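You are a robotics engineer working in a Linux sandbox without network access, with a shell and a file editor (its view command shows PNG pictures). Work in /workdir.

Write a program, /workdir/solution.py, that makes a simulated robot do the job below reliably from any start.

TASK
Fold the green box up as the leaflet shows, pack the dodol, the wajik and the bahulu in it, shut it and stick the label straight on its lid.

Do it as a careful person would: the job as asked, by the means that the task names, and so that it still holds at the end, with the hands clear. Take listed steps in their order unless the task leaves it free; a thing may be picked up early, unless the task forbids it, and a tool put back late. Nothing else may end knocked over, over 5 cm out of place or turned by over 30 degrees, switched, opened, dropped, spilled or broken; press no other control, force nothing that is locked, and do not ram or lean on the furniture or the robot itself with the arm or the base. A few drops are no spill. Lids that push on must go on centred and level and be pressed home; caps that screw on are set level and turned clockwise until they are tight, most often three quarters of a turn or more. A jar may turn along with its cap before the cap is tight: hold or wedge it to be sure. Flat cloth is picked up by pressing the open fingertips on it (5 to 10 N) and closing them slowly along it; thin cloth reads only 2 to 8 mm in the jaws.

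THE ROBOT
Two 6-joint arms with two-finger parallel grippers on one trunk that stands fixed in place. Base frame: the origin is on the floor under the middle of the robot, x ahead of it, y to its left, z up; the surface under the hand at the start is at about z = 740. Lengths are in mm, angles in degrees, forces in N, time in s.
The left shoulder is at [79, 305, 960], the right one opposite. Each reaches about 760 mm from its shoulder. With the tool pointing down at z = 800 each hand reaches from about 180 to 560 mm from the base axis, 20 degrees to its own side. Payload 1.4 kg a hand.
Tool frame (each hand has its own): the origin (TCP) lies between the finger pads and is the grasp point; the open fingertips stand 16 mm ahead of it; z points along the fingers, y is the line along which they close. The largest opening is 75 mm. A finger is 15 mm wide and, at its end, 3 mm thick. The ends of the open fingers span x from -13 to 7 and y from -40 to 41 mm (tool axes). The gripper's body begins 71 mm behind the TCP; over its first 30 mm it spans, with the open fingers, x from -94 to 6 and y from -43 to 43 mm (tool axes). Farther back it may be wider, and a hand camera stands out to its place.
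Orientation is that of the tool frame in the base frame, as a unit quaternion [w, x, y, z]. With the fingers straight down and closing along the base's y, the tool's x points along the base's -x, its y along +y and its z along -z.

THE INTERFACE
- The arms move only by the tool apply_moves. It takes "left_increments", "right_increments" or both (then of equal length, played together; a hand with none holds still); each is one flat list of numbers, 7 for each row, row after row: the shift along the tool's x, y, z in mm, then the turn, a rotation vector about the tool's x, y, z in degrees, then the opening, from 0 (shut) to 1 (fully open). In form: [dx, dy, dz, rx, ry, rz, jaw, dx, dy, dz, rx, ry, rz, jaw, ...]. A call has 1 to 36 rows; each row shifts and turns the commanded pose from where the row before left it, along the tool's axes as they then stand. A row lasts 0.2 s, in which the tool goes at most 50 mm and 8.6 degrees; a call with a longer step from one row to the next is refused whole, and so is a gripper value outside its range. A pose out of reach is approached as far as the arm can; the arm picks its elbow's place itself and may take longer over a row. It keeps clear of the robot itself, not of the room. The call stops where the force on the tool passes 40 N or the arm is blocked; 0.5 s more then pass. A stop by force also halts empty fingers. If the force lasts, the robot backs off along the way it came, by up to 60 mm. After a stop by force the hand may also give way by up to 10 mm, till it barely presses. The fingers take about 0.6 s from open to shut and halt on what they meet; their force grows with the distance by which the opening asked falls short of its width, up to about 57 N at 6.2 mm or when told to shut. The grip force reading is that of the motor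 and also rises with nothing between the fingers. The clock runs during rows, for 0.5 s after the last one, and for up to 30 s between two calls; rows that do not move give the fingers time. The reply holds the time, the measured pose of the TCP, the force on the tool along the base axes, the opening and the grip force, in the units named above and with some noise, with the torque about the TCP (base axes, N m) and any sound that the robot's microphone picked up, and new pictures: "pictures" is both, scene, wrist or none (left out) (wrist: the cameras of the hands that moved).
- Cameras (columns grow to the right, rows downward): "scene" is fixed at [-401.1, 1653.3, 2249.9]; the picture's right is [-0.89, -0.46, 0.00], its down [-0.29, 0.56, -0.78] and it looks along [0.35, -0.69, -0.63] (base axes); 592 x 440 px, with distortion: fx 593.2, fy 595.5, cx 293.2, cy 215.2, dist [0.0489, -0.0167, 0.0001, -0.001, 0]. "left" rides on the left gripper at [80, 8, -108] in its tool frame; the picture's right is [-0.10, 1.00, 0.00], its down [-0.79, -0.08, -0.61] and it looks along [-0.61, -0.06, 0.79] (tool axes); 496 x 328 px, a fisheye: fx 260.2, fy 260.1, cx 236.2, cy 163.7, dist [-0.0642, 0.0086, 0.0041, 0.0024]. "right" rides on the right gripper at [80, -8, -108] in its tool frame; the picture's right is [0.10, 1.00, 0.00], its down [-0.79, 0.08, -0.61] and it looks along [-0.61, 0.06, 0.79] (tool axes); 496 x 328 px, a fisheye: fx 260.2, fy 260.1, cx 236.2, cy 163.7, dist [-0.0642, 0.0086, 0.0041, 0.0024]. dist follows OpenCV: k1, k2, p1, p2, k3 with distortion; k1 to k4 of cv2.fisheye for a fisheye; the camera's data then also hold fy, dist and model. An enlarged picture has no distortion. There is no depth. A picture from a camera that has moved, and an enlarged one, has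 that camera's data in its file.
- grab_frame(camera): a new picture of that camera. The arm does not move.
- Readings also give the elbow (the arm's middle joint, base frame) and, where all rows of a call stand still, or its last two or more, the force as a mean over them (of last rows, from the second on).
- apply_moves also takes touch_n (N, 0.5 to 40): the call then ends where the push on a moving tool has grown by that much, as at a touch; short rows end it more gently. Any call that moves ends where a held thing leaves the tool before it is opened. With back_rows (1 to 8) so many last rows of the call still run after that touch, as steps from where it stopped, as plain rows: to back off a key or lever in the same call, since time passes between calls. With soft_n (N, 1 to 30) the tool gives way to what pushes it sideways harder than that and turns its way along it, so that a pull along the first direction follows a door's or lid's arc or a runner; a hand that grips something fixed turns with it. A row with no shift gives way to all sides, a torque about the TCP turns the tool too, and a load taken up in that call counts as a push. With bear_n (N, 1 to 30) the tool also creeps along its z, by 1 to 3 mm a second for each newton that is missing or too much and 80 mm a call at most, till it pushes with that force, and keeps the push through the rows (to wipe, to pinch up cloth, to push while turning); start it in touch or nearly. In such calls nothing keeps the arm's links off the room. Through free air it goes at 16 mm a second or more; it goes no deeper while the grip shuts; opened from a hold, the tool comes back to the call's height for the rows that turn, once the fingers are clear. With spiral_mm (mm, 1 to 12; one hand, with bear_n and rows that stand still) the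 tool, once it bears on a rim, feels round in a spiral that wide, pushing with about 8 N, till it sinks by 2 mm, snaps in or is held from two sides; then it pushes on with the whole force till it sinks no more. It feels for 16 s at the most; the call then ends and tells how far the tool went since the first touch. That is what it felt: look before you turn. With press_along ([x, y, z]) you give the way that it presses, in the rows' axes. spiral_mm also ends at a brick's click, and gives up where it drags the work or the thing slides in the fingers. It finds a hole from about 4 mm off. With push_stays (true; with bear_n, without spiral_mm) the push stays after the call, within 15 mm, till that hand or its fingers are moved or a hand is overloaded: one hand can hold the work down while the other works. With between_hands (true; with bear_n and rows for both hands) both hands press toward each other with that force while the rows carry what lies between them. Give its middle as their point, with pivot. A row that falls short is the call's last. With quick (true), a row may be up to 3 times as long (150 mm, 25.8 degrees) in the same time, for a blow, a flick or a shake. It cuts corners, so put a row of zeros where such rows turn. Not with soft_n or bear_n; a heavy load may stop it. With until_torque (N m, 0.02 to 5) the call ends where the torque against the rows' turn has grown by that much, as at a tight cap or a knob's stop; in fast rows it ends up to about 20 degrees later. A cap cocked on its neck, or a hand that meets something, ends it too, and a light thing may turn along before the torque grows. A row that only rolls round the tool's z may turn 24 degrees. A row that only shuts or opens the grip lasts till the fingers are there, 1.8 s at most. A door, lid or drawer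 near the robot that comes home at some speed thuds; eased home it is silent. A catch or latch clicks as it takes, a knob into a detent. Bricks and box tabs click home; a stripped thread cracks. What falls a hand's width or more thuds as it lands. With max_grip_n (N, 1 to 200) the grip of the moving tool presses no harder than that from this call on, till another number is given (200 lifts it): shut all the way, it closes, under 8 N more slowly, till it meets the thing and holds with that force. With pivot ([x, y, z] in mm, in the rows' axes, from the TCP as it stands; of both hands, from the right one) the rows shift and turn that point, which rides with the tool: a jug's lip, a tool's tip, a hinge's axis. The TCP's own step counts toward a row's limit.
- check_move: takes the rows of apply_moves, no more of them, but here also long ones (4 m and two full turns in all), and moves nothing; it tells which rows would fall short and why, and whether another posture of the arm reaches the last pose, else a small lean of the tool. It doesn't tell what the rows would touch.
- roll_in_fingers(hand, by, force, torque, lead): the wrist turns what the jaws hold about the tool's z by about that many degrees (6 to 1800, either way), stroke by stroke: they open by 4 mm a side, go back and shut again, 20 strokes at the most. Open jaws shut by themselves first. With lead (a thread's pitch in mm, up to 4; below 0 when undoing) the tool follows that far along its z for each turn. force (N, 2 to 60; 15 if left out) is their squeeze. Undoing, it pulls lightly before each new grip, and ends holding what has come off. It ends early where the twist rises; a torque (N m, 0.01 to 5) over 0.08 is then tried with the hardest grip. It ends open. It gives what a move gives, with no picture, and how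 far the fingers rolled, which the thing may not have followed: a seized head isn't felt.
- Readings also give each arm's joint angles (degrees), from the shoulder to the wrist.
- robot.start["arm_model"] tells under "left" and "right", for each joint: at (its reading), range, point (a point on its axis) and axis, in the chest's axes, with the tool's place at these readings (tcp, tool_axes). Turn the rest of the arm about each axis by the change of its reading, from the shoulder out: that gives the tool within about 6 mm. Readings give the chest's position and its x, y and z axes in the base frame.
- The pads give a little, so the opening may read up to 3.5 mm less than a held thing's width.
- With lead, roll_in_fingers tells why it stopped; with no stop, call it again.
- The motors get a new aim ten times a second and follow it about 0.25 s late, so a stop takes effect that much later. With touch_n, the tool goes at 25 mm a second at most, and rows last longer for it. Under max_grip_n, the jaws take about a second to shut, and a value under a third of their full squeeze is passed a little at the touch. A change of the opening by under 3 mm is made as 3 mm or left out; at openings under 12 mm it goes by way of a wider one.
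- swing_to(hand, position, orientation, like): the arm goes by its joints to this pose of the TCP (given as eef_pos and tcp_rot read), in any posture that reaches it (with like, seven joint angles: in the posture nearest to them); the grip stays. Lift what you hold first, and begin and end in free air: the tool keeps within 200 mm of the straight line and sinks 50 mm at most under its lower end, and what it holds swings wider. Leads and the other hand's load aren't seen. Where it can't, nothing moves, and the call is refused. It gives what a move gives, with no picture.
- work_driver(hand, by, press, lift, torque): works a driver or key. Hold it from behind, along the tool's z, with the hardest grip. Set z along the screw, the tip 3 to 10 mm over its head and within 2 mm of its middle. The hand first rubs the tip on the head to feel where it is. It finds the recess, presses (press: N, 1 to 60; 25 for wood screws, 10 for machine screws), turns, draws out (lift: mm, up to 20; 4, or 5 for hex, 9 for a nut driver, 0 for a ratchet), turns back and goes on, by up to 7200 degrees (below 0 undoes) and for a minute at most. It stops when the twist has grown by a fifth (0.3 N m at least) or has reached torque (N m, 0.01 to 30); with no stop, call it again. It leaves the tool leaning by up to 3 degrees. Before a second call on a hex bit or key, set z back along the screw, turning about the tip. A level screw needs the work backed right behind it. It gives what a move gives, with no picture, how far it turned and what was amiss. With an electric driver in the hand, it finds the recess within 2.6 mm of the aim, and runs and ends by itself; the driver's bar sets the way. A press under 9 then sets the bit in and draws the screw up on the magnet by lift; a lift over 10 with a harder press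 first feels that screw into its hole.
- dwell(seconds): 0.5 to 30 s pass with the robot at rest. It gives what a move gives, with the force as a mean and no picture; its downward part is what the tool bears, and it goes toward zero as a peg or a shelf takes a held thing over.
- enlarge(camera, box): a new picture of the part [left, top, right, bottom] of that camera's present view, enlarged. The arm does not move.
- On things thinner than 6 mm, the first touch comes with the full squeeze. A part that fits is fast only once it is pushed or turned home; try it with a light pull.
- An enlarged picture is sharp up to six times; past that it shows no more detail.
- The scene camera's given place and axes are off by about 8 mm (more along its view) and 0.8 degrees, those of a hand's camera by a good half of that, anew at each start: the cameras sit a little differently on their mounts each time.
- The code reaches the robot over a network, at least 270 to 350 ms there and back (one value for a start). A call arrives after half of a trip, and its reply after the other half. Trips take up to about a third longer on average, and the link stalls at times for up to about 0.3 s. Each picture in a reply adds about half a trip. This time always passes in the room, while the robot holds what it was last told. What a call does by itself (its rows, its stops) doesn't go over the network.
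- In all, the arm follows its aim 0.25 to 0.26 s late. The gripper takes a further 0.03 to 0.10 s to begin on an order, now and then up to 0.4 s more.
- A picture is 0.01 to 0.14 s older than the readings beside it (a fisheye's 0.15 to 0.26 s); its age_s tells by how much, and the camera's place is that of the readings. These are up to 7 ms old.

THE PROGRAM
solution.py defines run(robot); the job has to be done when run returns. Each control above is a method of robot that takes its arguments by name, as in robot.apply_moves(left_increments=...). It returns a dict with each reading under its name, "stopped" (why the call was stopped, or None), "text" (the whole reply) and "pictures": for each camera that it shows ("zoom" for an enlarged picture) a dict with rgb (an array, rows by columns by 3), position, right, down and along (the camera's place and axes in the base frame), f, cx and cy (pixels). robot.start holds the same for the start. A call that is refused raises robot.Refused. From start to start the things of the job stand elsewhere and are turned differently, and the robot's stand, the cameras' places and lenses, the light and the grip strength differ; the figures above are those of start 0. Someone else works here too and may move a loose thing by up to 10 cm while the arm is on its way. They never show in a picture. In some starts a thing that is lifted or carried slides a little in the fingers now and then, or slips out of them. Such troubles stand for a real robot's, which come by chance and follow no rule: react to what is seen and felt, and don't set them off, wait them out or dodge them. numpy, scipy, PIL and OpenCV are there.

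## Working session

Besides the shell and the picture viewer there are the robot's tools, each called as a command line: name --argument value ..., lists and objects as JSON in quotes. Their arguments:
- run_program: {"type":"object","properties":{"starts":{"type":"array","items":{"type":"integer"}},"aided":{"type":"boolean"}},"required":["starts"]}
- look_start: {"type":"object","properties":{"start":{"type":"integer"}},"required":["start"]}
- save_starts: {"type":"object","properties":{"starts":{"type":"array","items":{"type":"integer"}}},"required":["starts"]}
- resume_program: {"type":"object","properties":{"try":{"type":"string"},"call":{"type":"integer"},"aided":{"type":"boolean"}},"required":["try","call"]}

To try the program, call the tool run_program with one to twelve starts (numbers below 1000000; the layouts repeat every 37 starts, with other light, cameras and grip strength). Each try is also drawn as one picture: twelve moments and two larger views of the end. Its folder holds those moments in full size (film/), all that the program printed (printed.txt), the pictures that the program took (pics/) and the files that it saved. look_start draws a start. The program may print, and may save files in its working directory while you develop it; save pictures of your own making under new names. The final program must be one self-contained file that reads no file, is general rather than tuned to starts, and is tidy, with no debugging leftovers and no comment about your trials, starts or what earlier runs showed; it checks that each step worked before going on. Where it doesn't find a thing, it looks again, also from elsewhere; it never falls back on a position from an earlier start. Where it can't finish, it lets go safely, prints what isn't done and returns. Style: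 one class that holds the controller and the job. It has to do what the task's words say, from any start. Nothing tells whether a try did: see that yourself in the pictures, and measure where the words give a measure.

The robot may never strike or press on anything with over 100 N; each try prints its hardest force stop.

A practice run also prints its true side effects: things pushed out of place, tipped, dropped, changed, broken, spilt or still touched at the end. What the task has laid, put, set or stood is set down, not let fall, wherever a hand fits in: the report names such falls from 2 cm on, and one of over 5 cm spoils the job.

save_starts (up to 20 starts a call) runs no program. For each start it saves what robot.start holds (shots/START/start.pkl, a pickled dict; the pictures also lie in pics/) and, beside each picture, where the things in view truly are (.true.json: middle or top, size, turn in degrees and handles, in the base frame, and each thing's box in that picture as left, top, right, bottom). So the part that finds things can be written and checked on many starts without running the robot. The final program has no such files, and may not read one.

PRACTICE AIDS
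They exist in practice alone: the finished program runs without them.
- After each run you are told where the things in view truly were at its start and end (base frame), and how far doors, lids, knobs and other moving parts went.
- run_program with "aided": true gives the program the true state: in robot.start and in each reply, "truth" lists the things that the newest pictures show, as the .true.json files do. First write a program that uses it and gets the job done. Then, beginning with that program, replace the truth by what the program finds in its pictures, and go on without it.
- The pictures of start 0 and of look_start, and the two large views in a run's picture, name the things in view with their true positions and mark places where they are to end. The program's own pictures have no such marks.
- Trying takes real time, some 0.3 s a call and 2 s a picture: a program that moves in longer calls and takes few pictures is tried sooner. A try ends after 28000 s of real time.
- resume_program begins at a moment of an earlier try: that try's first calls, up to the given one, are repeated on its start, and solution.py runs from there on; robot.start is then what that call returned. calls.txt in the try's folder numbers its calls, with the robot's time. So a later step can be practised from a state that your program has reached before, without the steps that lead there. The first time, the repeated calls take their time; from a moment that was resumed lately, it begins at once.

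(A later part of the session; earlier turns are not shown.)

```bash
cd /workdir; for s in 20 9 22; do echo "=== $s"; tail -25 runs/025_start$s/out.txt | cut -c1-250; ls runs/025_start$s | head -30; done; echo; tail -40 v/dry_a.txt | cut -c1-200; tail -40 v/dry_b.txt | cut -c1-200
```

```text
=== 20
  File "solution.py", line 2321, in start_up
    p.get_bearings(); t = p.robot.truth['green box']; p.offset = p.box @ inv(planar(*t['centre'][:2], t['yaw']))
    ~~~~~~~~~~~~~~^^
  File "solution.py", line 2190, in get_bearings
    self.park(OTHER[h])
    ~~~~~~~~~^^^^^^^^^^
  File "solution.py", line 624, in park
    self.travel(h, goal)
    ~~~~~~~~~~~^^^^^^^^^
  File "solution.py", line 619, in travel
    self.send({h: orders})
    ~~~~~~~~~^^^^^^^^^^^^^
  File "solution.py", line 474, in send
    self.reply = self.robot.apply_moves(**{h + "_increments": np.ravel(r).tolist() for h, r in rows.items()}, **options)
                 ~~~~~~~~~~~~~~~~~~~~~~^^^^^^^^^^^^^^^^^^^^^^^^^^^^^^^^^^^^^^^^^^^^^^^^^^^^^^^^^^^^^^^^^^^^^^^^^^^^^^^^^
  File "solution.py", line 2252, in g
    def g(**kw): s.n += 1; return s.note(f(**kw))
                                         ~^^^^^^
           ~~~~~~~~~~~~^^
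Refused: 1.0013333333333332 is not a number from 0 to 1

film
film.png
log.pkl
out.txt
pics
printed.txt
solution.py
=== 9
  look right [25] hits 265 0.85 misfit 1 place [318.8  17.1 -88.4]   0.1s
  look right [27] hits 234 0.82 misfit 1 place [317.9  16.8 -88.6]   0.1s
  look right [29] hits 246 0.86 misfit 2 place [318.   16.8 -88.5]   0.3s
  look right [31] hits 251 0.88 misfit 2 place [318.6  16.7 -88.4]   0.3s
  look right [33] hits 277 0.86 misfit 3 place [318.9  16.8 -88.4]   0.1s
  look right [35] hits 277 0.88 misfit 12 place [318.8  16.6 -88.4]   0.1s
  look right [37] hits 243 0.89 misfit 2 place [318.8  16.5 -88.4]   0.1s
  look right [39] hits 211 0.90 misfit 2 place [318.5  16.3 -88.5]   0.1s
Traceback (most recent call last):
  File "solution.py", line 2278, in run
    try: experiment(p)
         ~~~~~~~~~~^^^
  File "solution.py", line 2353, in experiment
    if not first: start_up(p); checkpoint(p, 0)
                  ~~~~~~~~^^^
  File "solution.py", line 2321, in start_up
    p.get_bearings(); t = p.robot.truth['green box']; p.offset = p.box @ inv(planar(*t['centre'][:2], t['yaw']))
    ~~~~~~~~~~~~~~^^
  File "solution.py", line 2199, in get_bearings
    self.seek("label")
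    ~~~~~~~~~^^^^^^^^^
  File "solution.py", line 1175, in seek
    raise Snag(f"the {name} can't be found")
<run_path>.Snag: the label can't be found

calls.txt
film
film.png
log.pkl
out.txt
pics
printed.txt
solution.py
=== 22
  look right [24] hits 263 0.98 misfit 2 place [301.2 -58.1 -89.5]   0.1s
  look right [26] hits 296 0.94 misfit 3 place [301.2 -57.5 -89.6]   0.2s
  look right [28] hits 256 0.92 misfit 2 place [301.4 -57.7 -89.6]   0.1s
  look right [30] hits 252 0.87 misfit 21 place [301.6 -57.8 -89.6]   0.1s
  look right [32] hits 291 0.97 misfit 6 place [302.2 -57.7 -89.5]   0.1s
  look right [34] hits 221 0.91 misfit 5 place [301.9 -57.7 -89.6]   0.1s
  look right [36] hits 200 0.94 misfit 5 place [302.  -57.7 -89.6]   0.1s
  look right [38] hits 342 0.97 misfit 9 place [301.4 -57.7 -89.6]   0.3s
Traceback (most recent call last):
  File "solution.py", line 2278, in run
    try: experiment(p)
         ~~~~~~~~~~^^^
  File "solution.py", line 2353, in experiment
    if not first: start_up(p); checkpoint(p, 0)
                  ~~~~~~~~^^^
  File "solution.py", line 2321, in start_up
    p.get_bearings(); t = p.robot.truth['green box']; p.offset = p.box @ inv(planar(*t['centre'][:2], t['yaw']))
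    ~~~~~~~~~~~~~~^^
  File "solution.py", line 2199, in get_bearings
    self.seek("label")
    ~~~~~~~~~^^^^^^^^^
  File "solution.py", line 1175, in seek
    raise Snag(f"the {name} can't be found")
<run_path>.Snag: the label can't be found

calls.txt
film
film.png
log.pkl
out.txt
pics
printed.txt
solution.py

0 [ 363.  128. -136.] edge 209 | 51 steps 6 slides 1138s cpu 131 | Lli Fli Lf Ff Lt Ft >382,159,164 Llw Flw >370,155,-172 Lrw Frw Prw !where_it_is >430,179,-159 Lri Fri >422,163,-136 >390,154,-130 lid
2 [ 368. -205.  -57.] edge 241 | 46 steps 5 slides 1124s cpu 97 | Lli Fli Lf Ff Ff >434,-79,176 Lt Ft Llw Lrw Frw Prw Flw >461,-82,-161 Lri Fri >430,-90,-159 lidb bwall Plfe !no_free_way Prbe Plfe Prf
4 [ 366.  -59. -118.] edge 184 | 47 steps 4 slides 1111s cpu 84 | Lli Fli Lri Fri Lf Ff >270,-140,-94 Lt Llw Flw Ft >385,-33,-147 Lrw Frw Prw lidb bwall Plfe Prfe >337,-20,-125 Plbe !no_free_way Prbe 
6 [ 251.  -17. -112.] edge 139 | 42 steps 3 slides 1058s cpu 67 | Lli Fli Lt Ft Llw Flw >346,26,-144 Lf Ff Lrw Frw Frw >323,22,-101 Lri Fri lidb bwall Plfe Plbe Prfe Prbe raiseleft rollleft raiseright
8 [ 349.  -46. -103.] edge 193 | 45 steps 4 slides 1092s cpu 75 | Lli Fli Lri Fri Lf Ff Ff >263,-141,-88 Lt Llw Flw Ft >385,-17,-149 Lrw Frw Frw lidb bwall Plfe Prfe Prbe >359,-14,-133 Plbe !no_free_w
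10 [ 325.   72. -140.] edge 153 | 76 steps 1 slides 784s cpu 202 | Lli Fli Lf Ff Lt Ft Lrw Frw >366,75,-176 Llw Flw !where_it_is !where_it_is !where_it_is !where_it_is !where_it_is !where_it_is !where
12 [389.  88.  53.] edge 260 | 80 steps 4 slides 1528s cpu 83 | Lli Fli Lri Fri Lf Ff Lrw Frw Prw >446,52,38 Llw Flw Plw Lt Ft Pt lidb >459,63,57 bwall Plfe Prbe >458,55,75 Plbe Prfe raiseleft rolllef
14 [ 283.  -23. -118.] edge 164 | 53 steps 5 slides 1163s cpu 92 | Lli Fli Lt Ft Lf Llw Flw Ff Ff >361,-5,-158 Lrw Frw Frw >318,2,-102 Lri Fri lidb bwall Plfe Plbe Prbe !no_free_way Prbe !no_free_way 
16 [541.  69. 121.] edge 260 | 38 steps 15 slides 1004s cpu 87 | Lt Ft Llw Flw Lrw Frw Lri Fri >416,59,99 Lli Fli Lf Ff >446,52,105 lidb bwall Plfe Plbe Prfe Prbe raiseleft >429,47,89 rollleft raiseri
18 [440. -18. -63.] edge 260 | 70 steps 21 slides 1308s cpu 227 | Lf Ff Lli Fli >388,89,177 Lt Ft Llw Lrw Frw Prw Flw >459,92,-167 Lri Fri >481,87,-171 >479,103,-162 >479,99,-153 >488,78,-157 lidb >48
20 [367.  59. -65.] edge 251 | 44 steps 5 slides 1077s cpu 108 | Lli Fli Lri Fri Lf Ff >384,-21,-8 Lt Ft Llw Flw Plw >404,-26,0 Lrw Frw lidb >389,-60,-14 bwall Plfe Prfe >383,-37,-55 !no_free_way >383
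1 [222. 133. -87.] edge 138 | 42 steps 5 slides 1076s cpu 76 | Lt Ft >303,36,-33 Lri Lf Ff Fri Llw Flw Lrw Frw >334,85,-72 Lli Fli lidb bwall Plfe Prfe Prbe >293,83,-88 Plbe raiseleft >341,94,-96 roll
3 [425. -61.  50.] edge 260 | 43 steps 4 slides 1064s cpu 87 | Lli Fli Lf Ff Lt Ft Ft Lrw Frw Prw >424,-15,126 Llw Flw Lri Fri lidb >427,-11,116 bwall Plfe Plbe Prfe >433,4,100 Prbe raiseleft rollleft
5 [461.  50. 141.] edge 162 | 42 steps 4 slides 1053s cpu 75 | Lf Ff Lri Fri Lt Ft Llw Flw Lrw Frw Frw >436,22,48 Lli Fli lidb >451,38,54 bwall Plfe Prbe !no_free_way Prbe >451,19,72 Plbe Prfe raisele
7 [438. -87.  -5.] edge 191 | 67 steps 7 slides 1270s cpu 180 | Lf Ff Lt Ft >409,-158,18 Llw Lrw Frw Frw Flw Plw >373,-106,-32 >365,-105,-35 Lri Fri >437,-119,-16 Lli Fli lidb >417,-113,-26 bwall Plfe
9 [311.  24. -86.] edge 144 | 44 steps 4 slides 1101s cpu 91 | Lli Fli Lri Fri >251,-18,-83 Lt Ft >379,-60,-1 Lf Ff Llw Flw Plw Lrw Frw lidb >379,-35,-16 bwall Plbe Plfe !no_free_way Prfe Plfe >379,-2
11 [ 369.  140. -171.] edge 160 | 44 steps 4 slides 1112s cpu 79 | Lli Lf Ff Lt Ft Lrw Frw Fli >373,122,176 Llw Flw !where_it_is >409,111,-146 Lri Fri lidb bwall Plfe Prfe Prbe >396,110,-137 Plbe rais
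13 [419.  20. 156.] edge 260 | 41 steps 2 slides 1004s cpu 61 | Lf Ff Lt Ft Ft Llw Flw >424,14,153 Lrw Frw >388,-45,-118 Prw Lli Fli Lri Fri lidb bwall Plfe Plbe Prfe Prbe raiseleft rollleft raiserigh
15 [514.  98. 135.] edge 260 | 80 steps 3 slides 1475s cpu 86 | Lri Fri Lf Ff Lt Ft Llw Flw Lrw Frw >498,22,55 Lli Fli lidb >480,32,64 bwall Plfe !no_free_way Plbe !no_free_way Prbe Plfe !no_free_way 
17 [524.  63.  72.] edge 250 | 87 steps 5 slides 1464s cpu 73 | Lt Ft Llw Flw Lrw Frw >438,79,85 Lri Fri Lf Ff >455,24,52 Lli Fli lidb bwall Plfe !no_free_way Plbe Prbe Plfe !no_free_way Plfe >436,23,
19 [ 343.  121. -106.] edge 223 | 63 steps 3 slides 1171s cpu 306 | Lli Fli Lri Fri Lf Ff Ff >395,117,162 Lt Ft Llw Flw Flw Lrw Frw lidb !where_it_is !where_it_is !where_it_is !where_it_is !where_it_i
21 [324. -73. -74.] edge 189 | 43 steps 4 slides 1106s cpu 76 | Lri Fri Lf Ff Ff Lli Fli >256,-141,-88 Lt Llw Flw Ft >389,-3,-142 Lrw Frw Frw lidb bwall Plfe Prfe Prbe >365,1,-133 Plbe raiseleft rolll
23 [368.  42. -87.] edge 260 | 46 steps 4 slides 1057s cpu 84 | Lli Fli Lri Fri Lf Ff >410,23,-5 Lt Ft Llw Flw Plw Lrw Frw lidb bwall Plfe Prfe !no_free_way Prfe !no_free_way Prfe !no_free_way Prfe >3
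```

```bash
cd /workdir; cat src/00_head.py src/01_const.py src/10_arm.py
```

```text
"""Folds the gift box, packs the three sweets, shuts the lid and sticks the label on it.

Lengths are in mm, angles in degrees, forces in N. The box frame lies on the table under the
middle of the box's floor: x along the long side, y toward the lid, z up.
"""
import re
from contextlib import suppress
from types import SimpleNamespace

import cv2
import numpy as np
from scipy.ndimage import map_coordinates
from scipy.sparse import coo_matrix
from scipy.sparse.csgraph import dijkstra
from scipy.spatial import cKDTree
from scipy.spatial.transform import Rotation

HANDS = ("left", "right")
OTHER = {"left": "right", "right": "left"}
SIDE = {"left": 1, "right": -1}
X, Y, Z = np.eye(3)
TABLE = 740.0
TIP = 17.3
OPEN = 75.0


def sin(a):
    return np.sin(np.radians(a))


def cos(a):
    return np.cos(np.radians(a))


def wrap(a):
    return (a + 180) % 360 - 180


def norm(v):
    return np.linalg.norm(v, axis=-1)


def unit(v):
    v = np.asarray(v, float)
    return v / np.maximum(norm(v), 1e-9)[..., None]


def dot(a, b):
    return (a * b).sum(-1)


def pose(turn=np.eye(3), place=(0, 0, 0)):
    turn, place = np.asarray(turn, float), np.asarray(place, float)
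    m = np.zeros(np.broadcast_shapes(turn.shape[:-2], place.shape[:-1]) + (4, 4))
    m[..., :3, :3], m[..., :3, 3], m[..., 3, 3] = turn, place, 1
    return m


def shift(*v):
    return pose(place=v[0] if len(v) == 1 else v)


def spin(axis, angle):
    """Rotation matrices about an axis, or about rotation vectors if the angle is 1."""
    vectors = np.asarray(angle, float)[..., None] * axis
    return Rotation.from_rotvec(vectors.reshape(-1, 3), degrees=True).as_matrix().reshape(*vectors.shape, 3)


def swing(point, axis, angle):
    """The motion that turns about a line."""
    turn = spin(np.asarray(axis, float), angle)
    return pose(turn, point - turn @ point)


def inv(m):
    turn = np.swapaxes(m[..., :3, :3], -1, -2)
    return pose(turn, -(turn @ m[..., :3, 3:])[..., 0])


def carry(m, points):
    return np.asarray(points, float) @ np.swapaxes(m[..., :3, :3], -1, -2) + (
        m[..., None, :3, 3] if np.ndim(points) > 1 else m[..., :3, 3])


def motion(v):
    """A pose from six numbers: rotation vector, shift."""
    return pose(spin(v[..., :3], 1.0), v[..., 3:6])


def six(m):
    turns = Rotation.from_matrix(m[..., :3, :3].reshape(-1, 3, 3)).as_rotvec(degrees=True)
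    return np.concatenate([turns.reshape(*m.shape[:-2], 3), m[..., :3, 3]], -1)


def planar(x, y, yaw, z=TABLE):
    return pose(spin(Z, yaw), np.stack(np.broadcast_arrays(x, y, z), -1))


def heading(m):
    return np.degrees(np.arctan2(m[..., 1, 0], m[..., 0, 0]))


def project(camera, points):
    """Pixels of points that are given in the camera's own frame."""
    off = np.hypot(points[..., 0], points[..., 1]) + 1e-9
    k = camera.get("dist")
    if camera.get("model") == "fisheye":
        t = np.arctan2(off, points[..., 2])
        s = t * t
        scale = t * (1 + s * (k[0] + s * (k[1] + s * (k[2] + s * k[3])))) / off
    else:
        scale = 1 / np.maximum(points[..., 2], 1e-3)
        if k is not None:
            s = np.minimum((off * scale) ** 2, 2)
            scale = scale * (1 + s * (k[0] + s * (k[1] + s * k[4])))
    return points[..., :2] * scale[..., None] * (camera["f"], camera.get("fy", camera["f"])) + (
        camera["cx"], camera["cy"])


def rays(camera, pixels):
    """The ways in which a fisheye sees these pixels, in its own frame."""
    angles = np.arange(90.0)
    offs = (project(camera, np.c_[sin(angles), 0 * angles, cos(angles)])[:, 0] - camera["cx"]) / camera["f"]
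    flat = (pixels - np.array([camera["cx"], camera["cy"]])) / (camera["f"], camera["fy"])
    angles = np.interp(norm(flat), offs, angles)
    return np.c_[unit(flat) * sin(angles)[:, None], cos(angles)]


def camera_pose(camera):
    axes = np.c_[camera["right"], camera["down"], camera["along"]]
    return pose(Rotation.from_matrix(axes).as_matrix(), camera["position"])


def sample(image, pixels, outside=np.nan):
    return map_coordinates(image, [pixels[..., 1], pixels[..., 0]], order=1, cval=outside)


def dotted(line, gap):
    """Points spread along a polyline, and the line's direction at each."""
    points, ways = [], []
    for a, b in zip(line[:-1], line[1:]):
        n = int(norm(b - a) / gap + 0.3)
        points += [a + (b - a) * (k + 0.5) / n for k in range(n)]
        ways += [unit(b - a)] * n
    return np.reshape(points, (-1, line.shape[1])), np.reshape(ways, (-1, line.shape[1]))


def peak(score, offsets, reach):
    """For each row, the place and height of the best peak, nearer ones preferred."""
    score = np.nan_to_num(score)
    inner = score[:, 1:-1]
    is_peak = (inner >= score[:, :-2]) & (inner > score[:, 2:])
    best = (inner * is_peak * np.exp(-0.5 * (offsets[1:-1] / reach) ** 2)).argmax(1) + 1
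    row = np.arange(len(best))
    a, b, c = score[row, best - 1], score[row, best], score[row, best + 1]
    fine = 0.5 * (a - c) / np.minimum(a - 2 * b + c, -1e-9)
    return offsets[best] + (offsets[1] - offsets[0]) * np.clip(fine, -1, 1), b * is_peak[row, best - 1]


# The blank, lying flat. Each panel: its parent, the way in which it extends from its crease,
# the crease's distance from the middle along that way, and its outline from crease end to crease end.
HALF_CARD = 1.5
FLOOR_X, FLOOR_Y, WALL = 98.3, 54.1, 63.1
EAR = [(95, 57), (143, 58), (147, 62), (147, 100), (122, 114), (95, 115.2)]
MIDDLE_PANELS = {
    "front": ("floor", -Y, 54.1, [(-97, -54.1), (-97, -117.3), (-11, -117.3), (-7.5, -109.5), (0, -106.5),
                                  (7.5, -109.5), (11, -117.3), (97, -117.3), (97, -54.1)]),
    "back": ("floor", Y, 54.1, [(97, 54.1), (97, 117.2), (-97, 117.2), (-97, 54.1)]),
    "lid": ("back", Y, 117.2, [(88, 117.2), (88, 221.8), (-88, 221.8), (-88, 117.2)]),
    "tuck": ("lid", Y, 221.8, [(83.5, 221.8), (83.5, 262), (81, 271), (75, 277), (67, 280), (-67, 280),
                               (-75, 277), (-81, 271), (-83.5, 262), (-83.5, 221.8)]),
}
SIDE_PANELS = {
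    "front ear": ("front", 95, [(x, -y) for x, y in EAR[::-1]]),
    "back ear": ("back", 95, EAR),
    "outer": ("floor", 98.3, [(98.3, -55.5), (161.3, -55.5), (161.3, 55.5), (98.3, 55.5)]),
    "top": ("outer", 161.3, [(161.3, -53.5), (168.1, -53.5), (168.1, 53.5), (161.3, 53.5)]),
    "inner": ("top", 168.1, [(168.1, -51.5), (232, -49), (232, 49), (168.1, 51.5)]),
    "wing": ("lid", 87, [(87, 118), (100, 123), (115, 132), (130, 146), (143.5, 165), (143.5, 197), (87, 216.8)]),
}
SLOT = [(89, 17), (89, 39.5), (94, 39.5), (94, 17), (89, 17)]

# The sweets in the order of packing, with the hues of their wrappers (0 is red, 1 yellow), and the things' sizes.
SWEETS = {"dodol": (0.15, 0.55), "wajik": (0.55, 1.0), "bahulu": (-0.3, 0.15)}
SWEET, FEEDER, LABEL = np.array([46.0, 85, 18]), np.array([118.0, 120, 75]), np.array([60.0, 80])

# The left gripper's outline as its camera sees it when it is open, from the fingertips.
GRIPPER_OUTLINE = [
    [(6.5, -62, -75), (7.4, -61.1, -71.3), (7.4, -55.1, -56.6), (7.1, -47.6, -38), (6.7, -44.4, -28.9),
     (6, -40.2, -1.3), (6, -37.5, -1.3), (-7.3, -37.5, -1.6), (-37.1, -37.5, -44.1), (-48.4, -37.5, -60.8)],
    [(-36.4, 37.5, -47.6), (-8.8, 37.5, -3.4), (6, 37.5, -1.3), (6, 40.2, -1.3), (7.2, 44.4, -29.9),
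     (7.6, 49.8, -44), (7.1, 59.8, -67), (6.4, 60.6, -80.6)],
    [(2.3, -17.9, -88.6), (2.3, -1, -88.6)],
    [(8.4, 3.1, -81.7), (8.5, 21, -81.7)],
]

# For each joint: how far its motor and its gear give (degrees per N m), and its dead band from friction.
SOFTNESS = 1 / np.radians([80, 80, 80, 10, 10, 10])
GIVE = np.array([0.1, 0.03, 0.04, 0.25, 0.55, 0.4])
DEAD_BAND = np.array([0.22, 0.9, 0.62, 0.63, 0.48, 0.5])
# What is learnt about an arm: joint offsets, pose of its base, pose of its camera, give under load.
ARM_MEAN = np.r_[np.zeros(18), 0, 0, -0.1, 0.6, 0.9, 0]
ARM_SPREAD = np.r_[np.full(6, 3.0), 1, 1, 1, 15, 15, 8, 0.4, 0.4, 0.4, 4, 4, 6, 0.01, 0.2, 0.3, 0.5, 0.5, 0.5]
LOOK_NOISE = np.r_[np.full(3, 0.15), np.full(3, 0.7)]
PLATE = (np.array([-150, -600, 801]), np.array([151, 600, 864]))

# A crease: its stiffness (N mm per degree and mm of length), the share of a bend that stays, the bend
# that springs back whole, and the time in which that part sets too while the bend is held.
CREASE, SET_SHARE, YIELD, CREEP = 0.013, 0.6, 15.0, 10.0
# Flaps that are lifted off the table: their length, and where along the crease they can be taken.
FLAPS = {"front": (63.2, (-72, -45, 45, 72)), "tuck": (58.2, (-48, 0, 48)),
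         **{f"{h} inner": (60.0, (0,)) for h in HANDS}, **{f"{h} wing": (56.5, (181 * SIDE[h],)) for h in HANDS}}
HOLD, LEVER_PRESS, PINCH_PRESS, SWEET_GRIP, TWIST = 15.0, 19.0, 3.8, 4.0, 450.0
FLAP_TIME, WALL_TIME = 12, 18
# Grips on a sweet: how far the hand leans along it, and how far from its middle it is taken.
GRIP_LEANS, GRIP_OFFSETS = (0, 14, -14, 28, -28, 42, -42, 55, -55), (0, 13, -13, 26, -26)
# How far from the label's middle the fingertips are when they hold it, and the lid's middle and top when it is shut.
LABEL_GRIP, LID = 23.0, np.array([0, 1.8, WALL + 2 * HALF_CARD])


class Snag(Exception):
    """A step that did not go as planned."""


def to(goal=None, **more):
    """A waypoint: goal (pose of the fingertips), force, at (where it acts), jaw, step, rows, angles (of the box)."""
    return dict(more, goal=goal)


def aimed(along, x):
    """The turn of a hand with its fingers along a way and its camera toward x."""
    along = unit(along)
    x = unit(x - along * dot(along, np.asarray(x, float))[..., None])
    return np.stack(np.broadcast_arrays(x, np.cross(along, x), along), -1)


def placed(turn, place, at=(0, 0, 0)):
    """The pose with this turn that puts the hand's point `at` on a place."""
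    return pose(turn, place) @ shift(-np.asarray(at, float))


def choices(*lists):
    """All the combinations of some values, as one array for each list."""
    return [v.ravel() for v in np.meshgrid(*(np.asarray(v) for v in lists), indexing="ij")]


def uprights(tilts=(14, 28)):
    """Turns of a hand that points more or less down, and their tilts."""
    tilt, way, roll = choices((0, *tilts), range(0, 360, 45), range(0, 360, 45))
    tilt, way, roll = (v[(tilt > 0) | (way == 0)] for v in (tilt, way, roll))
    return spin(np.c_[cos(way), sin(way), 0 * way], tilt) @ spin(Z, roll) @ spin(Y, 180), tilt


def block(place, size):
    return place, size * (-0.5, -0.5, 0), size * (0.5, 0.5, 1)


def box_distance(points, low, high):
    gap = np.maximum(low - points, points - high)
    return norm(np.maximum(gap, 0)) + np.minimum(gap.max(-1), 0)


class Packer:
    """The controller of the two arms, and the job."""

    def __init__(self, robot):
        self.robot = robot
        self.reply = robot.start
        self.arms = {h: self.read_arm(h) for h in HANDS}
        self.build_blank()
        self.build_gripper()
        self.angles = dict.fromkeys(self.panels, 0.0)
        self.unsure = dict.fromkeys(list(self.panels)[1:], 0.2)
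        self.box_places = []
        self.touched = True
        self.looks = []
        self.obstacles = {}
        self.things = {}
        self.packed = {}
        self.failures = {}
        self.table_edge = 0.0
        self.random = np.random.default_rng(0)
        for h in HANDS:
            self.resync(h)

    # ---------------------------------------------------------------- kinematics

    def read_arm(self, h):
        model = self.robot.start["arm_model"][h]
        used = [0, 1, 3, 4, 5, 6]
        chest = np.array(self.robot.start["chest position"]).round(-1)
        a = SimpleNamespace(at=np.array(model["at"])[used], range=np.array(model["range"])[used],
                            points=np.array(model["point"])[used] + chest,
                            axes=unit(np.array(model["axis"])[used]))
        a.tool = pose(Rotation.from_matrix(np.transpose(model["tool_axes"])).as_matrix(),
                      model["tcp"] + chest) @ shift(0, 0, TIP)
        a.cross = np.cross(np.eye(3), a.axes[:, None])
        a.wrist = a.points[5] + a.axes[5] * dot(a.points[4] - a.points[5], a.axes[5])
        a.ahead = np.cross(a.axes[1], Z) * np.sign(dot(np.cross(a.axes[1], Z), a.points[1] - a.points[0]))
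        a.mount = inv(self.read_pose(h)) @ camera_pose(self.robot.start["pictures"][h])
        a.learnt, a.mean, a.weight = ARM_MEAN.copy(), ARM_MEAN.copy(), np.diag(ARM_SPREAD ** -2.0)
        a.jaw, a.load, a.white = self.reply[h + "_grip_width"], 0, None
        return a

    def read_pose(self, h):
        w, x, y, z = self.reply[h + "_tcp_rot"]
        return pose(Rotation.from_quat([x, y, z, w]).as_matrix(), self.reply[h + "_eef_pos"]) @ shift(0, 0, TIP)

    @staticmethod
    def chain(a, q):
        """Fingertip poses, joint points and joint axes for rows of joint angles."""
        turn, place = np.broadcast_to(np.eye(3), q.shape[:-1] + (3, 3)), np.zeros(3)
        s, c = sin(q - a.at)[..., None, None], cos(q - a.at)[..., None, None]
        points, axes = [], []
        for i, k in enumerate(a.cross):
            axes.append(turn @ a.axes[i])
            points.append(turn @ a.points[i] + place)
            turn = turn @ (np.eye(3) + s[..., i, :, :] * k + (1 - c[..., i, :, :]) * (k @ k))
            place = points[-1] - turn @ a.points[i]
        return pose(turn, place) @ a.tool, np.stack(points, -2), np.stack(axes, -2)

    def solve(self, a, goal):
        """Joint angles for fingertip poses, and how many degrees they stay within the arm's reach."""
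        def signed(u, v, axis):
            return np.degrees(np.arctan2(dot(np.cross(u, v), axis), dot(u, v) - dot(u, axis) * dot(v, axis)))

        def flat(v, ahead=a.ahead):
            return dot(v, ahead) + 1j * v[..., 2]

        wrist = goal[..., :3, :3] @ carry(inv(a.tool), a.wrist) + goal[..., :3, 3]
        ahead = unit((wrist - a.points[0]) * (1, 1, 0))
        roll = goal[..., :3, :3] @ (a.tool[:3, :3].T @ a.axes[5])
        pitch = np.angle(flat(roll, ahead) / flat(a.axes[5]))
        upper, fore = flat(a.points[2] - a.points[1]), flat(a.points[3] - a.points[2])
        reach = (flat(wrist - a.points[0], ahead) - flat(a.points[1] - a.points[0])
                 - flat(a.wrist - a.points[3]) * np.exp(1j * pitch))
        inner = (abs(reach) ** 2 - abs(upper) ** 2 - abs(fore) ** 2) / (2 * abs(upper * fore))
        elbow = -np.arccos(np.clip(inner, -1, 1)) - np.angle(fore / upper)
        shoulder = np.angle(reach / (upper + fore * np.exp(1j * elbow)))
        sense = a.axes[1:4] @ np.cross(a.ahead, Z)
        q = np.zeros(goal.shape[:-2] + (6,)) + a.at
        q[..., 0] += signed(a.ahead, ahead, a.axes[0])
        q[..., 1:4] += np.degrees(np.stack([shoulder, elbow, pitch - shoulder - elbow], -1)) * np.sign(sense)
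        q[..., 3] = wrap(q[..., 3])
        axes = self.chain(a, q)[2]
        q[..., 4] += signed(axes[..., 5, :], roll, axes[..., 4, :])
        tool, _, axes = self.chain(a, q)
        q[..., 5] = wrap(q[..., 5] + signed(tool[..., :3, 0], goal[..., :3, 0], axes[..., 5, :]))
        spare = np.minimum(q - a.range[:, 0], a.range[:, 1] - q).min(-1)
        return q, np.minimum(np.minimum(spare, 162 - q[..., 2]), (0.89 - inner) * 150)

    def torques(self, a, q, force=None, at=None):
        """Joint torques (N m): of the arm's own weight, or of a force at a point of the hand."""
        tool, points, axes = self.chain(a, q)
        if force is not None:
            point = (tool[..., :3, :3] @ at[..., None])[..., 0] + tool[..., :3, 3]
            return dot(np.cross(point[..., None, :] - points, force[..., None, :]), axes) / 1000
        masses = ((1.2, points[..., 1:3, :].mean(-2), 1), (1.0, points[..., 2:4, :].mean(-2), 2),
                  (0.4, points[..., 4, :], 3), (1.0, carry(tool, (-40, 0, -126)), 5))
        return sum(dot(np.cross(centre[..., None, :] - points, -9.81 * mass * Z), axes) * (np.arange(6) <= link)
                   for mass, centre, link in masses) / 1000

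    @staticmethod
    def base(a, learnt):
        return shift(a.points[0]) @ motion(learnt[6:12]) @ shift(-a.points[0])

    def true_pose(self, a, q, learnt):
        """Where the fingertips truly are when the motors of the unloaded arm read q."""
        return self.base(a, learnt) @ self.chain(a, q + learnt[:6] + learnt[18:] * self.torques(a, q))[0]

    def motor_angles(self, h, goal):
        """The readings at which the fingertips truly are at these poses, and the reach to spare."""
        a = self.arms[h]
        true, spare = self.solve(a, inv(self.base(a, a.learnt)) @ goal)
        q = true - a.learnt[:6]
        q = q - a.learnt[18:] * self.torques(a, q)
        return q, np.minimum(spare, np.minimum(q - a.range[:, 0], a.range[:, 1] - q).min(-1))

    def joints(self, h):
        """The joint angles as read, less what the arm gives under the force that it exerts."""
        a = self.arms[h]
        return self.solve(a, self.read_pose(h))[0] - GIVE * a.push

    def where(self, h):
        """The true pose of the fingertips now."""
        return self.true_pose(self.arms[h], self.joints(h), self.arms[h].learnt)

    def width(self, h):
        return self.reply[h + "_grip_width"]

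    # ---------------------------------------------------------------- moving

    def resync(self, h):
        """Takes the hand's present pose for what it was last told."""
        a = self.arms[h]
        a.effort, a.push, a.sense = np.zeros(7), np.zeros(6), np.zeros(6)
        a.told, a.q, a.goal = self.read_pose(h), self.joints(h), self.where(h)

    def expand(self, h, ways, step):
        """Rows (pose, effort, jaw) that lead the hand through the waypoints. An effort is force, at and twist."""
        a = self.arms[h]
        goal, effort, jaw, rows = a.goal, a.effort, a.jaw, []
        for way in ways if isinstance(ways, list) else [ways]:
            way = way if isinstance(way, dict) else to(way)
            end = goal if way["goal"] is None else way["goal"]
            end_effort = np.r_[way.get("force", effort[:3]), way.get("at", effort[3:6]),
                               way.get("twist", 0 if "force" in way else effort[6])]
            turn, line = six(inv(goal) @ end)[:3], end[:3, 3] - goal[:3, 3]
            if abs(way.get("jaw", jaw) - jaw) >= 3 or way.get("jaw") in (0, OPEN):
                jaw = way["jaw"]
            n = max(way.get("rows", 1), int(np.ceil(max(norm(line) / way.get("step", step), norm(turn) / 7.5) - 1e-6)))
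            for t in np.arange(1, n + 1) / n:
                rows.append((pose(goal[:3, :3] @ spin(turn, t), goal[:3, 3] + line * t), effort + (end_effort - effort) * t, jaw))
            goal, effort = end, end_effort
        return rows

    def move(self, plans, step=30, **options):
        """Leads one hand or both through their waypoints, allowing for friction and for the soft joints."""
        plans = {h: self.expand(h, ways, step) for h, ways in plans.items()}
        solved = {}
        for h, rows in plans.items():
            a = self.arms[h]
            goals, efforts, _ = map(np.array, zip(*rows))
            q, spare = self.motor_angles(h, goals)
            if spare.min() < -1.5:
                raise Snag(f"the {h} hand can't reach there")
            solved[h] = q, self.torques(a, q, efforts[:, :3], efforts[:, 3:6]) + self.chain(a, q)[2][..., 2] * efforts[:, 6:] / 1000
        orders = {}
        for h, (q, pushes) in solved.items():
            a, orders[h] = self.arms[h], []
            for angles, a.push, (a.goal, a.effort, a.jaw) in zip(q, pushes, plans[h]):
                a.q, a.sense = angles, np.clip(a.sense + (angles - a.q) / 0.25, -1, 1)
                orders[h].append(self.order(a))
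        self.send(orders, **options)

    @staticmethod
    def order(a):
        """The joint angles and the opening that an arm has to be told."""
        return a.q + DEAD_BAND * a.sense + a.push * (SOFTNESS + GIVE), 0 if a.load else a.jaw

    def settle(self, *hands, times=2, within=1.0):
        """Nudges the joints that friction has left off their aim."""
        for _ in range(times):
            orders = {}
            for h in hands:
                a = self.arms[h]
                if norm(a.goal[:3, 3] - self.where(h)[:3, 3]) < within:
                    continue
                off = a.q - self.joints(h)
                further = np.where(off * a.sense > 0, a.sense + off / DEAD_BAND, np.sign(off))
                a.sense = np.where(abs(off) > (0.08, 0.08, 0.08, 0.2, 0.2, 0.3), further, a.sense)
                orders[h] = [self.order(a)]
            if orders:
                self.send(orders)

    def send(self, orders, **options):
        """Plays rows of joint angles and openings. A flap that shifts in the fingers halts a call, which is then taken up again."""
        count, aims, done = max(map(len, orders.values())), {}, 0
        for h, order in orders.items():
            a, (q, jaws) = self.arms[h], zip(*order, *order[-1:] * (count - len(order)))
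            aims[h] = self.chain(a, np.clip(q, a.range[:, 0] + 0.4, a.range[:, 1] - 0.4))[0], jaws
        while done < count:
            rows, reached = {h: [] for h in aims}, []
            while done < count:
                steps = {h: six(shift(0, 0, TIP) @ inv(self.arms[h].told) @ aims[h][0][done] @ shift(0, 0, -TIP)) for h in aims}
                n = 1 + int(max(max(norm(step[:3]) / 8.5, norm(step[3:]) / 49) for step in steps.values()))
                if len(reached) + n > 36:
                    break
                for h, (poses, jaws) in aims.items():
                    parts = motion(steps[h] * np.arange(n + 1)[:, None] / n)
                    rows[h] += [[*d[3:], *d[:3], jaws[done] / OPEN] for d in six(inv(parts[:-1]) @ parts[1:])]
                    self.arms[h].told = poses[done]
                reached, done = reached + [done] * n, done + 1
            self.reply = self.robot.apply_moves(**{h + "_increments": np.ravel(r).tolist() for h, r in rows.items()}, **options)
            fault = self.reply["stopped"] or next((k + str(v) for k, v in self.reply.items() if "out of reach" in k), "")
            row = re.search(r"row (\d+).*held thing left", fault)
            if row and not any(self.arms[h].load for h in aims):
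                done = min(reached[min(int(row[1]), len(reached) - 1)], count - 1)
                for h in aims:
                    self.arms[h].told = self.read_pose(h)
            elif fault:
                for h in aims:
                    self.resync(h)
                raise Snag("the arm stopped: " + fault)

    def wait(self, seconds):
        self.reply = self.robot.dwell(seconds=seconds)
```

```bash
cd /workdir; cat src/15_room.py src/25_things.py src/60_work.py
```

```text
    # ---------------------------------------------------------------- clearance

    def build_gripper(self):
        """Balls (x, y, z, radius) that fill the shut fingers and the rest of the left hand."""
        finger, rim = [], []
        for depth in (2, 7, 13, 20, 28, 37, 47, 58, 70):
            r = np.interp(depth, (0, 28, 66), (1.5, 3.6, 11.5))
            back = -6.5 - 0.85 * depth + r
            row = np.linspace(back, 6.5 - r, 2 + int((6 - back) / max(2 * r, 11)))
            finger += [(x, r, -depth, r) for x in row]
            rim += [depth in (2, 37, 70) and x in (row[0], row[-1]) for x in row]
        palm = [(x, y, -96, 14) for x in (-80, -56, -32, -8) for y in (-30, -10, 10, 30)]
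        rest = [(-44, 0, z, 31) for z in (-136, -161, -186)] + [(x, 5, -142, 7) for x in (0, 20, 40, 60)] + [(86, 8, -135, 16)]
        self.fingers = np.vstack([finger, np.array(finger) * (1, -1, 1, 1)])
        self.hand = np.vstack([self.fingers, palm, rest])
        self.radii = np.r_[self.hand[:, 3], 31, 29, 35, 35, [32] * 6]
        self.rim = np.flatnonzero(rim * 2 + [abs(ball[1]) > 20 for ball in palm] + [True] * (len(rest) + 9) + [False])

    def hand_balls(self, h, goal, jaw):
        """Centres of the balls that fill a hand."""
        opening = np.sign(self.hand[:, 1]) * (np.arange(len(self.hand)) < len(self.fingers))
        return carry(goal, self.hand[:, :3] * (1, SIDE[h], 1)
                     + Y * (opening * SIDE[h] * np.asarray(jaw)[..., None] / 2)[..., None])

    def balls(self, h, q, jaw):
        """Centres of the balls that fill an arm, in its own reckoning."""
        tool, points, axes = self.chain(self.arms[h], q)
        wrist = carry(tool, (-44, 0, -183))
        out = unit(points[..., 4, :] - wrist)
        more = [wrist + out * 45, wrist + out * 68] + [points[..., 3, :] + axes[..., 3, :] * d for d in (12, -12)]
        more += [points[..., 3, :] + (points[..., 2, :] - points[..., 3, :]) * t for t in np.linspace(0.2, 1, 5)]
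        more.append(points[..., 1, :])
        return np.concatenate([self.hand_balls(h, tool, jaw), np.stack(more, -2)], -2)

    def true_balls(self, h, q, jaw):
        a = self.arms[h]
        return carry(self.base(a, a.learnt), self.balls(h, q + a.learnt[:6] + a.learnt[18:] * self.torques(a, q), jaw))

    def body(self, h, q, jaw, push=0):
        """An arm's balls as the robot reckons them from its orders, and as they truly are."""
        return np.stack([self.balls(h, q + push * (SOFTNESS + GIVE), jaw), self.true_balls(h, q, jaw)], -3)

    def stance(self, h):
        a = self.arms[h]
        return self.body(h, a.q, a.jaw, a.push)

    def slabs(self, angles=None, place=np.eye(4)):
        """The panels that stand off the table and the sweets in the box, as slabs (pose, low corner, high corner)."""
        return {**{name: (place @ fold, np.r_[panel.outline.min(0), 0], np.r_[panel.outline.max(0), 2 * HALF_CARD])
                   for (name, panel), fold in zip(self.panels.items(), self.folded(angles).values())
                   if (panel.outline @ fold[2, :2]).max() + fold[2, 3] > 8},
                **{name: block(place @ spot, SWEET) for name, spot in self.packed.items()}}

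    def box_slabs(self):
        return self.slabs(place=self.box) if self.box_places else {}

    def gap(self, centres, slabs, touch=()):
        """What balls have to spare from slabs. The fingers may come nearer, and may touch some."""
        is_finger = np.arange(centres.shape[-2]) < len(self.fingers)
        spare, gaps = self.radii[:len(is_finger)] + np.where(is_finger, 2, 7), np.full(centres.shape[:-2], 99.0)
        for name, (place, low, high) in slabs.items():
            first = len(self.fingers) if name in touch else 0
            distance = box_distance(carry(inv(place), centres[..., first:, :]), low, high)
            gaps = np.minimum(gaps, (distance - spare[first:]).min(-1))
        return gaps

    def room(self, body, touch=()):
        """What an arm has to spare from the robot's trunk and mast, its own shoulder, the table and the things that stand about."""
        true, count = body[..., 1, :, :], len(self.fingers)
        trunk = (box_distance(body[..., self.rim, :], *PLATE) - self.radii[self.rim]).min(-1) - (25, 8)
        above = true[..., 2] - self.radii - TABLE
        table = np.minimum(above[..., count:].min(-1) - 7, np.where(above[..., :count].min(-1) < -4, -9, 99))
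        hand, (elbow, shoulder) = self.rim[:-9], np.moveaxis(body[..., 0, -2:, None, :], -3, 0)
        offs, along = body[..., 0, hand, :] - shoulder, unit(elbow - shoulder)
        own = norm(offs - along * np.maximum(dot(offs, along), 0)[..., None]) - self.radii[hand] - 62
        return np.min([trunk.min(-1), table, own.min(-1), true[..., 0].min(-1, where=abs(true[..., 1]) < 90, initial=200) - 95,
                       self.gap(true, self.obstacles, touch)], 0)

    def apart(self, one, other):
        """What two arms have to spare from each other."""
        p, q, radii = one[..., self.rim, :], other[..., self.rim, :], self.radii[self.rim]
        square = dot(p, p)[..., None] + dot(q, q)[..., None, :] - 2 * p @ np.swapaxes(q, -1, -2)
        return ((np.sqrt(np.maximum(square, 0)) - radii - radii[:, None]).min((-1, -2)) - (29, 12)).min(-1)

    def between(self, a, start, end, step=38):
        """Rows of joint angles that lead evenly from one posture to another."""
        poses = self.chain(a, np.linspace(start, end, 9))[0]
        steps = six(inv(poses[:-1]) @ poses[1:])
        count = int(8 * max(norm(steps[:, 3:]).max() / step, norm(steps[:, :3]).max() / 8)) + 1
        return np.linspace(start, end, count + 1)[1:]

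    def route(self, h, goal, jaw):
        """Rows of joint angles that take a hand to a pose through free air, or None."""
        a, other = self.arms[h], self.stance(OTHER[h])
        slabs = self.box_slabs()
        end = self.motor_angles(h, goal)[0]

        def room(q):
            body = self.body(h, np.stack([q, q], 1), np.array([jaw, a.jaw]))
            true = body[..., 1, :, :]
            return np.min([self.room(body), self.apart(body, other), self.gap(true, slabs) - a.load,
                           true[..., 2].min(-1) - TABLE - 12 - a.load], (0, 2))

        first, last = room(np.array([a.q, end]))
        lifts = [(0, 0), (0, 50), (50, 0), (50, 50), (50, 120), (120, 50), (120, 120), (200, 200)]
        tries = [[shift(0, 0, up) @ p for p, up in zip((a.goal, goal), ups) if up] for ups in lifts]
        tries += [[a.goal @ shift(0, 0, -back), goal @ shift(0, 0, -back)] for back in (40, 90)]
        for _ in range(60):
            via = shift(self.random.normal(0, 70, 3) + (0, 40 * SIDE[h], 110))
            tries.append([shift(0, 0, 40) @ a.goal, via @ a.goal, via @ goal, shift(0, 0, 40) @ goal][self.random.integers(2):])
        for vias in tries:
            stops, spare = self.motor_angles(h, np.array([*vias, goal]))
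            if spare[:-1].min(initial=9) < 0:
                continue
            path = np.vstack([self.between(a, p, q, 19) for p, q in zip([a.q, *stops], stops)])
            need = np.minimum(first + np.arange(len(path)) * 2, last + np.arange(len(path))[::-1] * 2) - 1.5
            if (room(path) >= np.minimum(need, 12)).all():
                return np.vstack([self.between(a, p, q) for p, q in zip([a.q, *stops], stops)])
        return None

    def travel(self, h, goal, jaw=None):
        a = self.arms[h]
        jaw = a.jaw if jaw is None else jaw
        path = self.route(h, goal, jaw)
        if path is None:
            raise Snag(f"the {h} hand has no free way")
        a.goal, a.jaw, a.effort, a.push, orders = goal, jaw, np.zeros(7), np.zeros(6), []
        for q in path:
            a.q, a.sense = q, np.clip(a.sense + (q - a.q) / 0.25, -1, 1)
            orders.append(self.order(a))
        self.send({h: orders})

    def park(self, h):
        goal = pose(aimed(-Z, (-1, -0.3 * SIDE[h], 0)), (260, 420 * SIDE[h], 930))
        if norm(self.arms[h].goal[:3, 3] - goal[:3, 3]) > 40:
            self.travel(h, goal)

    def reach(self, h, goal, jaw=None, body=None):
        """Brings a hand to a pose, with the other one out of the way of it and of its work."""
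        jaw = self.arms[h].jaw if jaw is None else jaw
        body = self.body(h, self.motor_angles(h, goal)[0], jaw) if body is None else body
        if self.apart(body, self.stance(OTHER[h])).min() < 25 or self.route(h, goal, jaw) is None:
            self.park(OTHER[h])
        self.travel(h, goal, jaw)

    # ---------------------------------------------------------------- seeing the other things

    def footprints(self, view, mask, heights):
        """For each whole blob of a mask: the rectangle (pose, sides) of a block between two heights, and the blob."""
        eye, whole = self.eye(view), cv2.erode(view.free, np.ones((5, 5), np.uint8), borderValue=0)
        for blob in cv2.findContours(mask.astype(np.uint8), cv2.RETR_EXTERNAL, cv2.CHAIN_APPROX_NONE)[0]:
            ways = rays(view.camera, blob[:, 0]) @ eye[:3, :3].T
            if len(blob) < 50 or ways[:, 2].max() > -0.12 or whole[blob[:, 0, 1], blob[:, 0, 0]].mean() < 0.95:
                continue
            cuts = [cv2.convexHull(np.float32(eye[:2, 3] + ways[:, :2] / ways[:, 2:] * (TABLE + z - eye[2, 3]))) for z in heights]
            area, cut = cv2.intersectConvexConvex(*cuts) if len(cuts) > 1 else (999, cuts[0])
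            if area > 500:
                middle, sides, yaw = cv2.minAreaRect(cut)
                yield planar(*middle, yaw + 90 * (sides[0] > sides[1])), np.sort(sides), cv2.convexHull(blob)

    def wrappers(self, view):
        """For each sweet, the pixels that have the colour of its wrapper."""
        red, green, blue = np.moveaxis(view.rgb / self.arms[view.hand].white, -1, 0)
        warm, hue = (red - blue > 0.26 * red + 0.02) & (red > green), (green - blue) / np.maximum(red - blue, 1e-3)
        return {name: warm & (hue > low) & (hue < high) for name, (low, high) in SWEETS.items()}

    def notice(self, view):
        """Notes the sweets, the feeder and the label that a view shows whole. Returns their poses."""
        red, green, blue = np.moveaxis(view.rgb / self.arms[view.hand].white, -1, 0)
        level, wrappers, found = np.percentile(np.minimum(red, blue), 85), self.wrappers(view), {}
        dark = (green < 0.45 * level) & (green < 1.2 * red + 0.02) & ~np.any(list(wrappers.values()), 0)

        def best(name, mask, heights, size):
            mask = cv2.morphologyEx(np.uint8(mask) * view.free, cv2.MORPH_OPEN, np.ones((2, 2), np.uint8))
            options = []
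            for place, sides, blob in self.footprints(view, cv2.morphologyEx(mask, cv2.MORPH_CLOSE, np.ones((7, 7), np.uint8)), heights):
                far = norm(place[:3, 3] - self.eye(view)[:3, 3])
                off = abs(sides - size).max() / (0.05 * size[1] + 0.012 * far + 15 * self.in_tray(place))
                if off < 1 and far < 700 and self.table_edge < place[0, 3] < self.table_edge + 620:
                    options.append((off, far, place, blob))
            if options:
                found[name] = min(options, key=lambda option: option[0])[1:]

        for name, mask in wrappers.items():
            best(name, mask, (0, SWEET[2]), SWEET[:2])
        best("feeder", dark, (0, FEEDER[2]), FEEDER[:2])
        if "feeder" in found:
            far, feeder, blob = found["feeder"]
            inside = cv2.fillConvexPoly(np.zeros_like(view.free), blob, 1) * (green > 0.55 * level)
            inside = cv2.morphologyEx(cv2.morphologyEx(inside, cv2.MORPH_CLOSE, np.ones((3, 3), np.uint8)),
                                      cv2.MORPH_OPEN, np.ones((7, 7), np.uint8))
            for place, sides, _ in self.footprints(view, inside, FEEDER[2:]):
                turns = np.round(heading(pose(aimed(Z, (inv(place) @ feeder)[:3, 3]))) / 90)
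                wide, long = sides[::-1] if turns % 2 == 0 else sides
                if abs(wide - LABEL[0]) < 5 and 45 < long < LABEL[1] + 6:
                    found["label"] = far, place @ planar(0, 0, 90 * turns - 90, FEEDER[2]) @ shift(0, (long - LABEL[1]) / 2, 0)
        for name, (far, place, *_) in found.items():
            old_far, old = self.things.get(name, (999, np.eye(4)))
            if far < max(old_far, 330) or name in SWEETS and norm(old[:3, 3] - place[:3, 3]) > 0.04 * far:
                self.note(name, place, far)
        return {name: place for name, (_, place, *_) in found.items()}

    def in_tray(self, place):
        return self.angles["left outer"] > 60 and (abs(carry(inv(self.box), place[:3, 3])[:2]) < (80, 40)).all()

    def note(self, name, place, far=999):
        """Keeps a thing's pose, and from how far it was seen. A sweet may be in the box; with no pose it is in the hand."""
        for known in (self.things, self.obstacles, self.packed):
            known.pop(name, None)
        if place is None:
            return
        if name in SWEETS and self.in_tray(place):
            self.packed[name] = shift(0, 0, 2 * HALF_CARD) @ inv(self.box) @ place
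        else:
            self.things[name] = far, place
            self.obstacles[name] = block(place, {"feeder": FEEDER + 4, "label": np.r_[LABEL, 1]}.get(name, SWEET))

    def view_of(self, h, place, size, far):
        """Takes a hand's camera to where it sees a block whole, as nearly from above as it can."""
        goals, ways = self.vantages(h, place[:3, 3], far, 1500, 42, 0.38)
        corners = carry(inv(self.box) @ place, np.transpose(choices((-0.6, 0, 0.6), (-0.6, 0, 0.6), (0, 1))) * size)
        eyes = goals @ self.arms[h].mount
        ways += 150 * (1 - unit(eyes[:, :3, 3] - place[:3, 3])[:, 2]) + self.random.uniform(0, 40, len(ways))
        near, poses = np.argsort(ways)[:70], list(self.folded().values())
        unseen = np.array([1 - self.in_sight(h, goals[k], corners, poses).mean() for k in near])
        for k in near[np.argsort(ways[near] + 1500 * unseen)[:4]]:
            with suppress(Snag):
                self.reach(h, goals[k], OPEN)
                return self.shoot(h)
        return None

    def view_inside(self):
        """A view of the inside of the tray. The box's place is taken anew from it."""
        view = self.view_of("left", self.box @ shift(0, 0, 21), np.array([130, 76, 0]), (215, 290))
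        if view and self.look("left", view):
            view.found = self.notice(view)
        return view

    def seek(self, name):
        """Looks at a thing from close by. If it isn't there, looks in the box and all over the table."""
        spots = [(x, y) for y in (320, 120, 480, -100) for x in (self.table_edge + 130, self.table_edge + 340)]
        spots, home = [(x, y if name in SWEETS else -y) for x, y in spots], "left" if name in SWEETS else "right"
        for attempt in range(24):
            key = name if name in self.things or name in SWEETS else "feeder"
            place = self.things.get(key, (0, None))[1]
            if place is not None and attempt % 3 < 2:
                h = home if place[1, 3] * SIDE[home] > -60 else OTHER[home]
                if key == "label":
                    place = place @ shift(0, 42, -FEEDER[2])
                view = self.view_of(h, place, SWEET if name in SWEETS else FEEDER, (210, 290) if name in SWEETS else (270, 350))
            elif name in SWEETS and self.angles["left outer"] > 60 and attempt % 6 in (0, 2):
                view = self.view_inside()
            else:
                spots.append(spots.pop(0))
                view = self.view_of(home, planar(*spots[-1], 0), np.array([200, 200, 0]), (340, 430))
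            if view and name in view.found and norm(self.eye(view)[:3, 3] - view.found[name][:3, 3]) < 380:
                self.note(name, view.found[name], 300)
                return view.found[name]
        raise Snag(f"the {name} can't be found")

    def find_table_edge(self, views):
        """The x of the table's near edge: where most views show the plain top ending, on the way to the robot."""
        floor = carry(self.box, np.c_[self.panels["floor"].outline, np.zeros(4)])
        xs, votes = np.arange(min(floor[:, 0].min(), 330) + 50, 90, -2), 0
        for view in views:
            eye = self.eye(view)
            past_plate = (xs + np.outer((PLATE[0][2] - TABLE, PLATE[1][2] - TABLE), eye[0, 3] - xs) / (eye[2, 3] - TABLE)).min(0)
            local = carry(inv(eye), np.stack(np.meshgrid(xs, np.arange(-400.0, 400, 8), [TABLE]), -1)[:, :, 0])
            pixels = project(view.camera, local).astype(np.float32)
            rgb, free = (cv2.remap(image, pixels[..., 0], pixels[..., 1], cv2.INTER_LINEAR)
                         for image in (view.rgb / self.arms[view.hand].white, view.free))
            free = (free > 0) & (unit(local)[..., 2] > 0.55) & (past_plate > PLATE[1][0] + 18)
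            steps = norm(cv2.blur(rgb[:, 3:] - rgb[:, :-3], (1, 3)))
            plain = (free & (rgb.min(-1) > np.maximum(0.8 * rgb.max(-1), 0.4)))[:, :-3] & (steps < 0.07)
            run = np.lib.stride_tricks.sliding_window_view(plain[:, :-4], 10, 1).all(-1)
            coloured = rgb.min(-1) < 0.65 * rgb.max(-1) - 0.03
            votes = votes + (run & (steps[:, 12:-1] > 0.12) & (free & ~coloured)[:, 16:]).sum(0)
        votes = np.convolve(votes, np.ones(5), "same")
        return xs[13 + votes.argmax()] if votes.max() > 40 else xs[0] - 50

    # ---------------------------------------------------------------- the job

    def get_bearings(self):
        """Learns the errors of both arms from the flat blank, and finds the table's edge and the things."""
        views = [self.prepare(h, self.robot.start["pictures"][h]) for h in HANDS]
        for view in views:
            self.fit_mount(view)
            self.look(view.hand, view)
        for h in HANDS:
            self.park(OTHER[h])
            views += self.calibrate(h, 9)
            colours = np.vstack([view.rgb[::6, ::6].reshape(-1, 3) for view in views if view.hand == h])
            self.arms[h].white = np.median(colours[colours.min(1) > np.percentile(colours.min(1), 60)], 0)
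        self.table_edge = self.find_table_edge(views)
        back = max(self.table_edge + 460, carry(self.box, self.edges.points)[:, 0].max())
        self.obstacles["leaflet"] = (planar(back, 0, 0) @ pose(spin(Y, 20)), np.array([0, -600, 0]), np.array([200, 600, 300]))
        for view in views:
            self.notice(view)
        self.seek("label")
        for name in SWEETS:
            if name not in self.things:
                self.seek(name)

    def persist(self, lack, one_try, tries):
        """Repeats a stage until it finds that it is done."""
        for _ in range(tries):
            try:
                if one_try():
                    return
            except Snag as snag:
                self.recover(snag)
                self.inspect("left", {})
        raise Snag(lack)

    def work(self):
        try:
            self.get_bearings()
            self.persist("the box is not folded", self.fold_tray, 75)
            for name in SWEETS:
                self.persist(f"the {name} is not packed", lambda: self.pack(name), 12)
            self.persist("the lid is not shut", self.shut_lid, 10)
            self.persist("the label is not on the lid", self.stick_label, 5)
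            self.persist("the lid has not stayed shut", self.shut_lid, 3)
            print("done")
        except Snag as snag:
            print("not done:", snag)
        for h in HANDS:
            with suppress(Snag):
                self.arms[h].load = 0
                self.travel(h, shift(0, 0, 60) @ self.arms[h].goal, OPEN)
                self.park(h)
```

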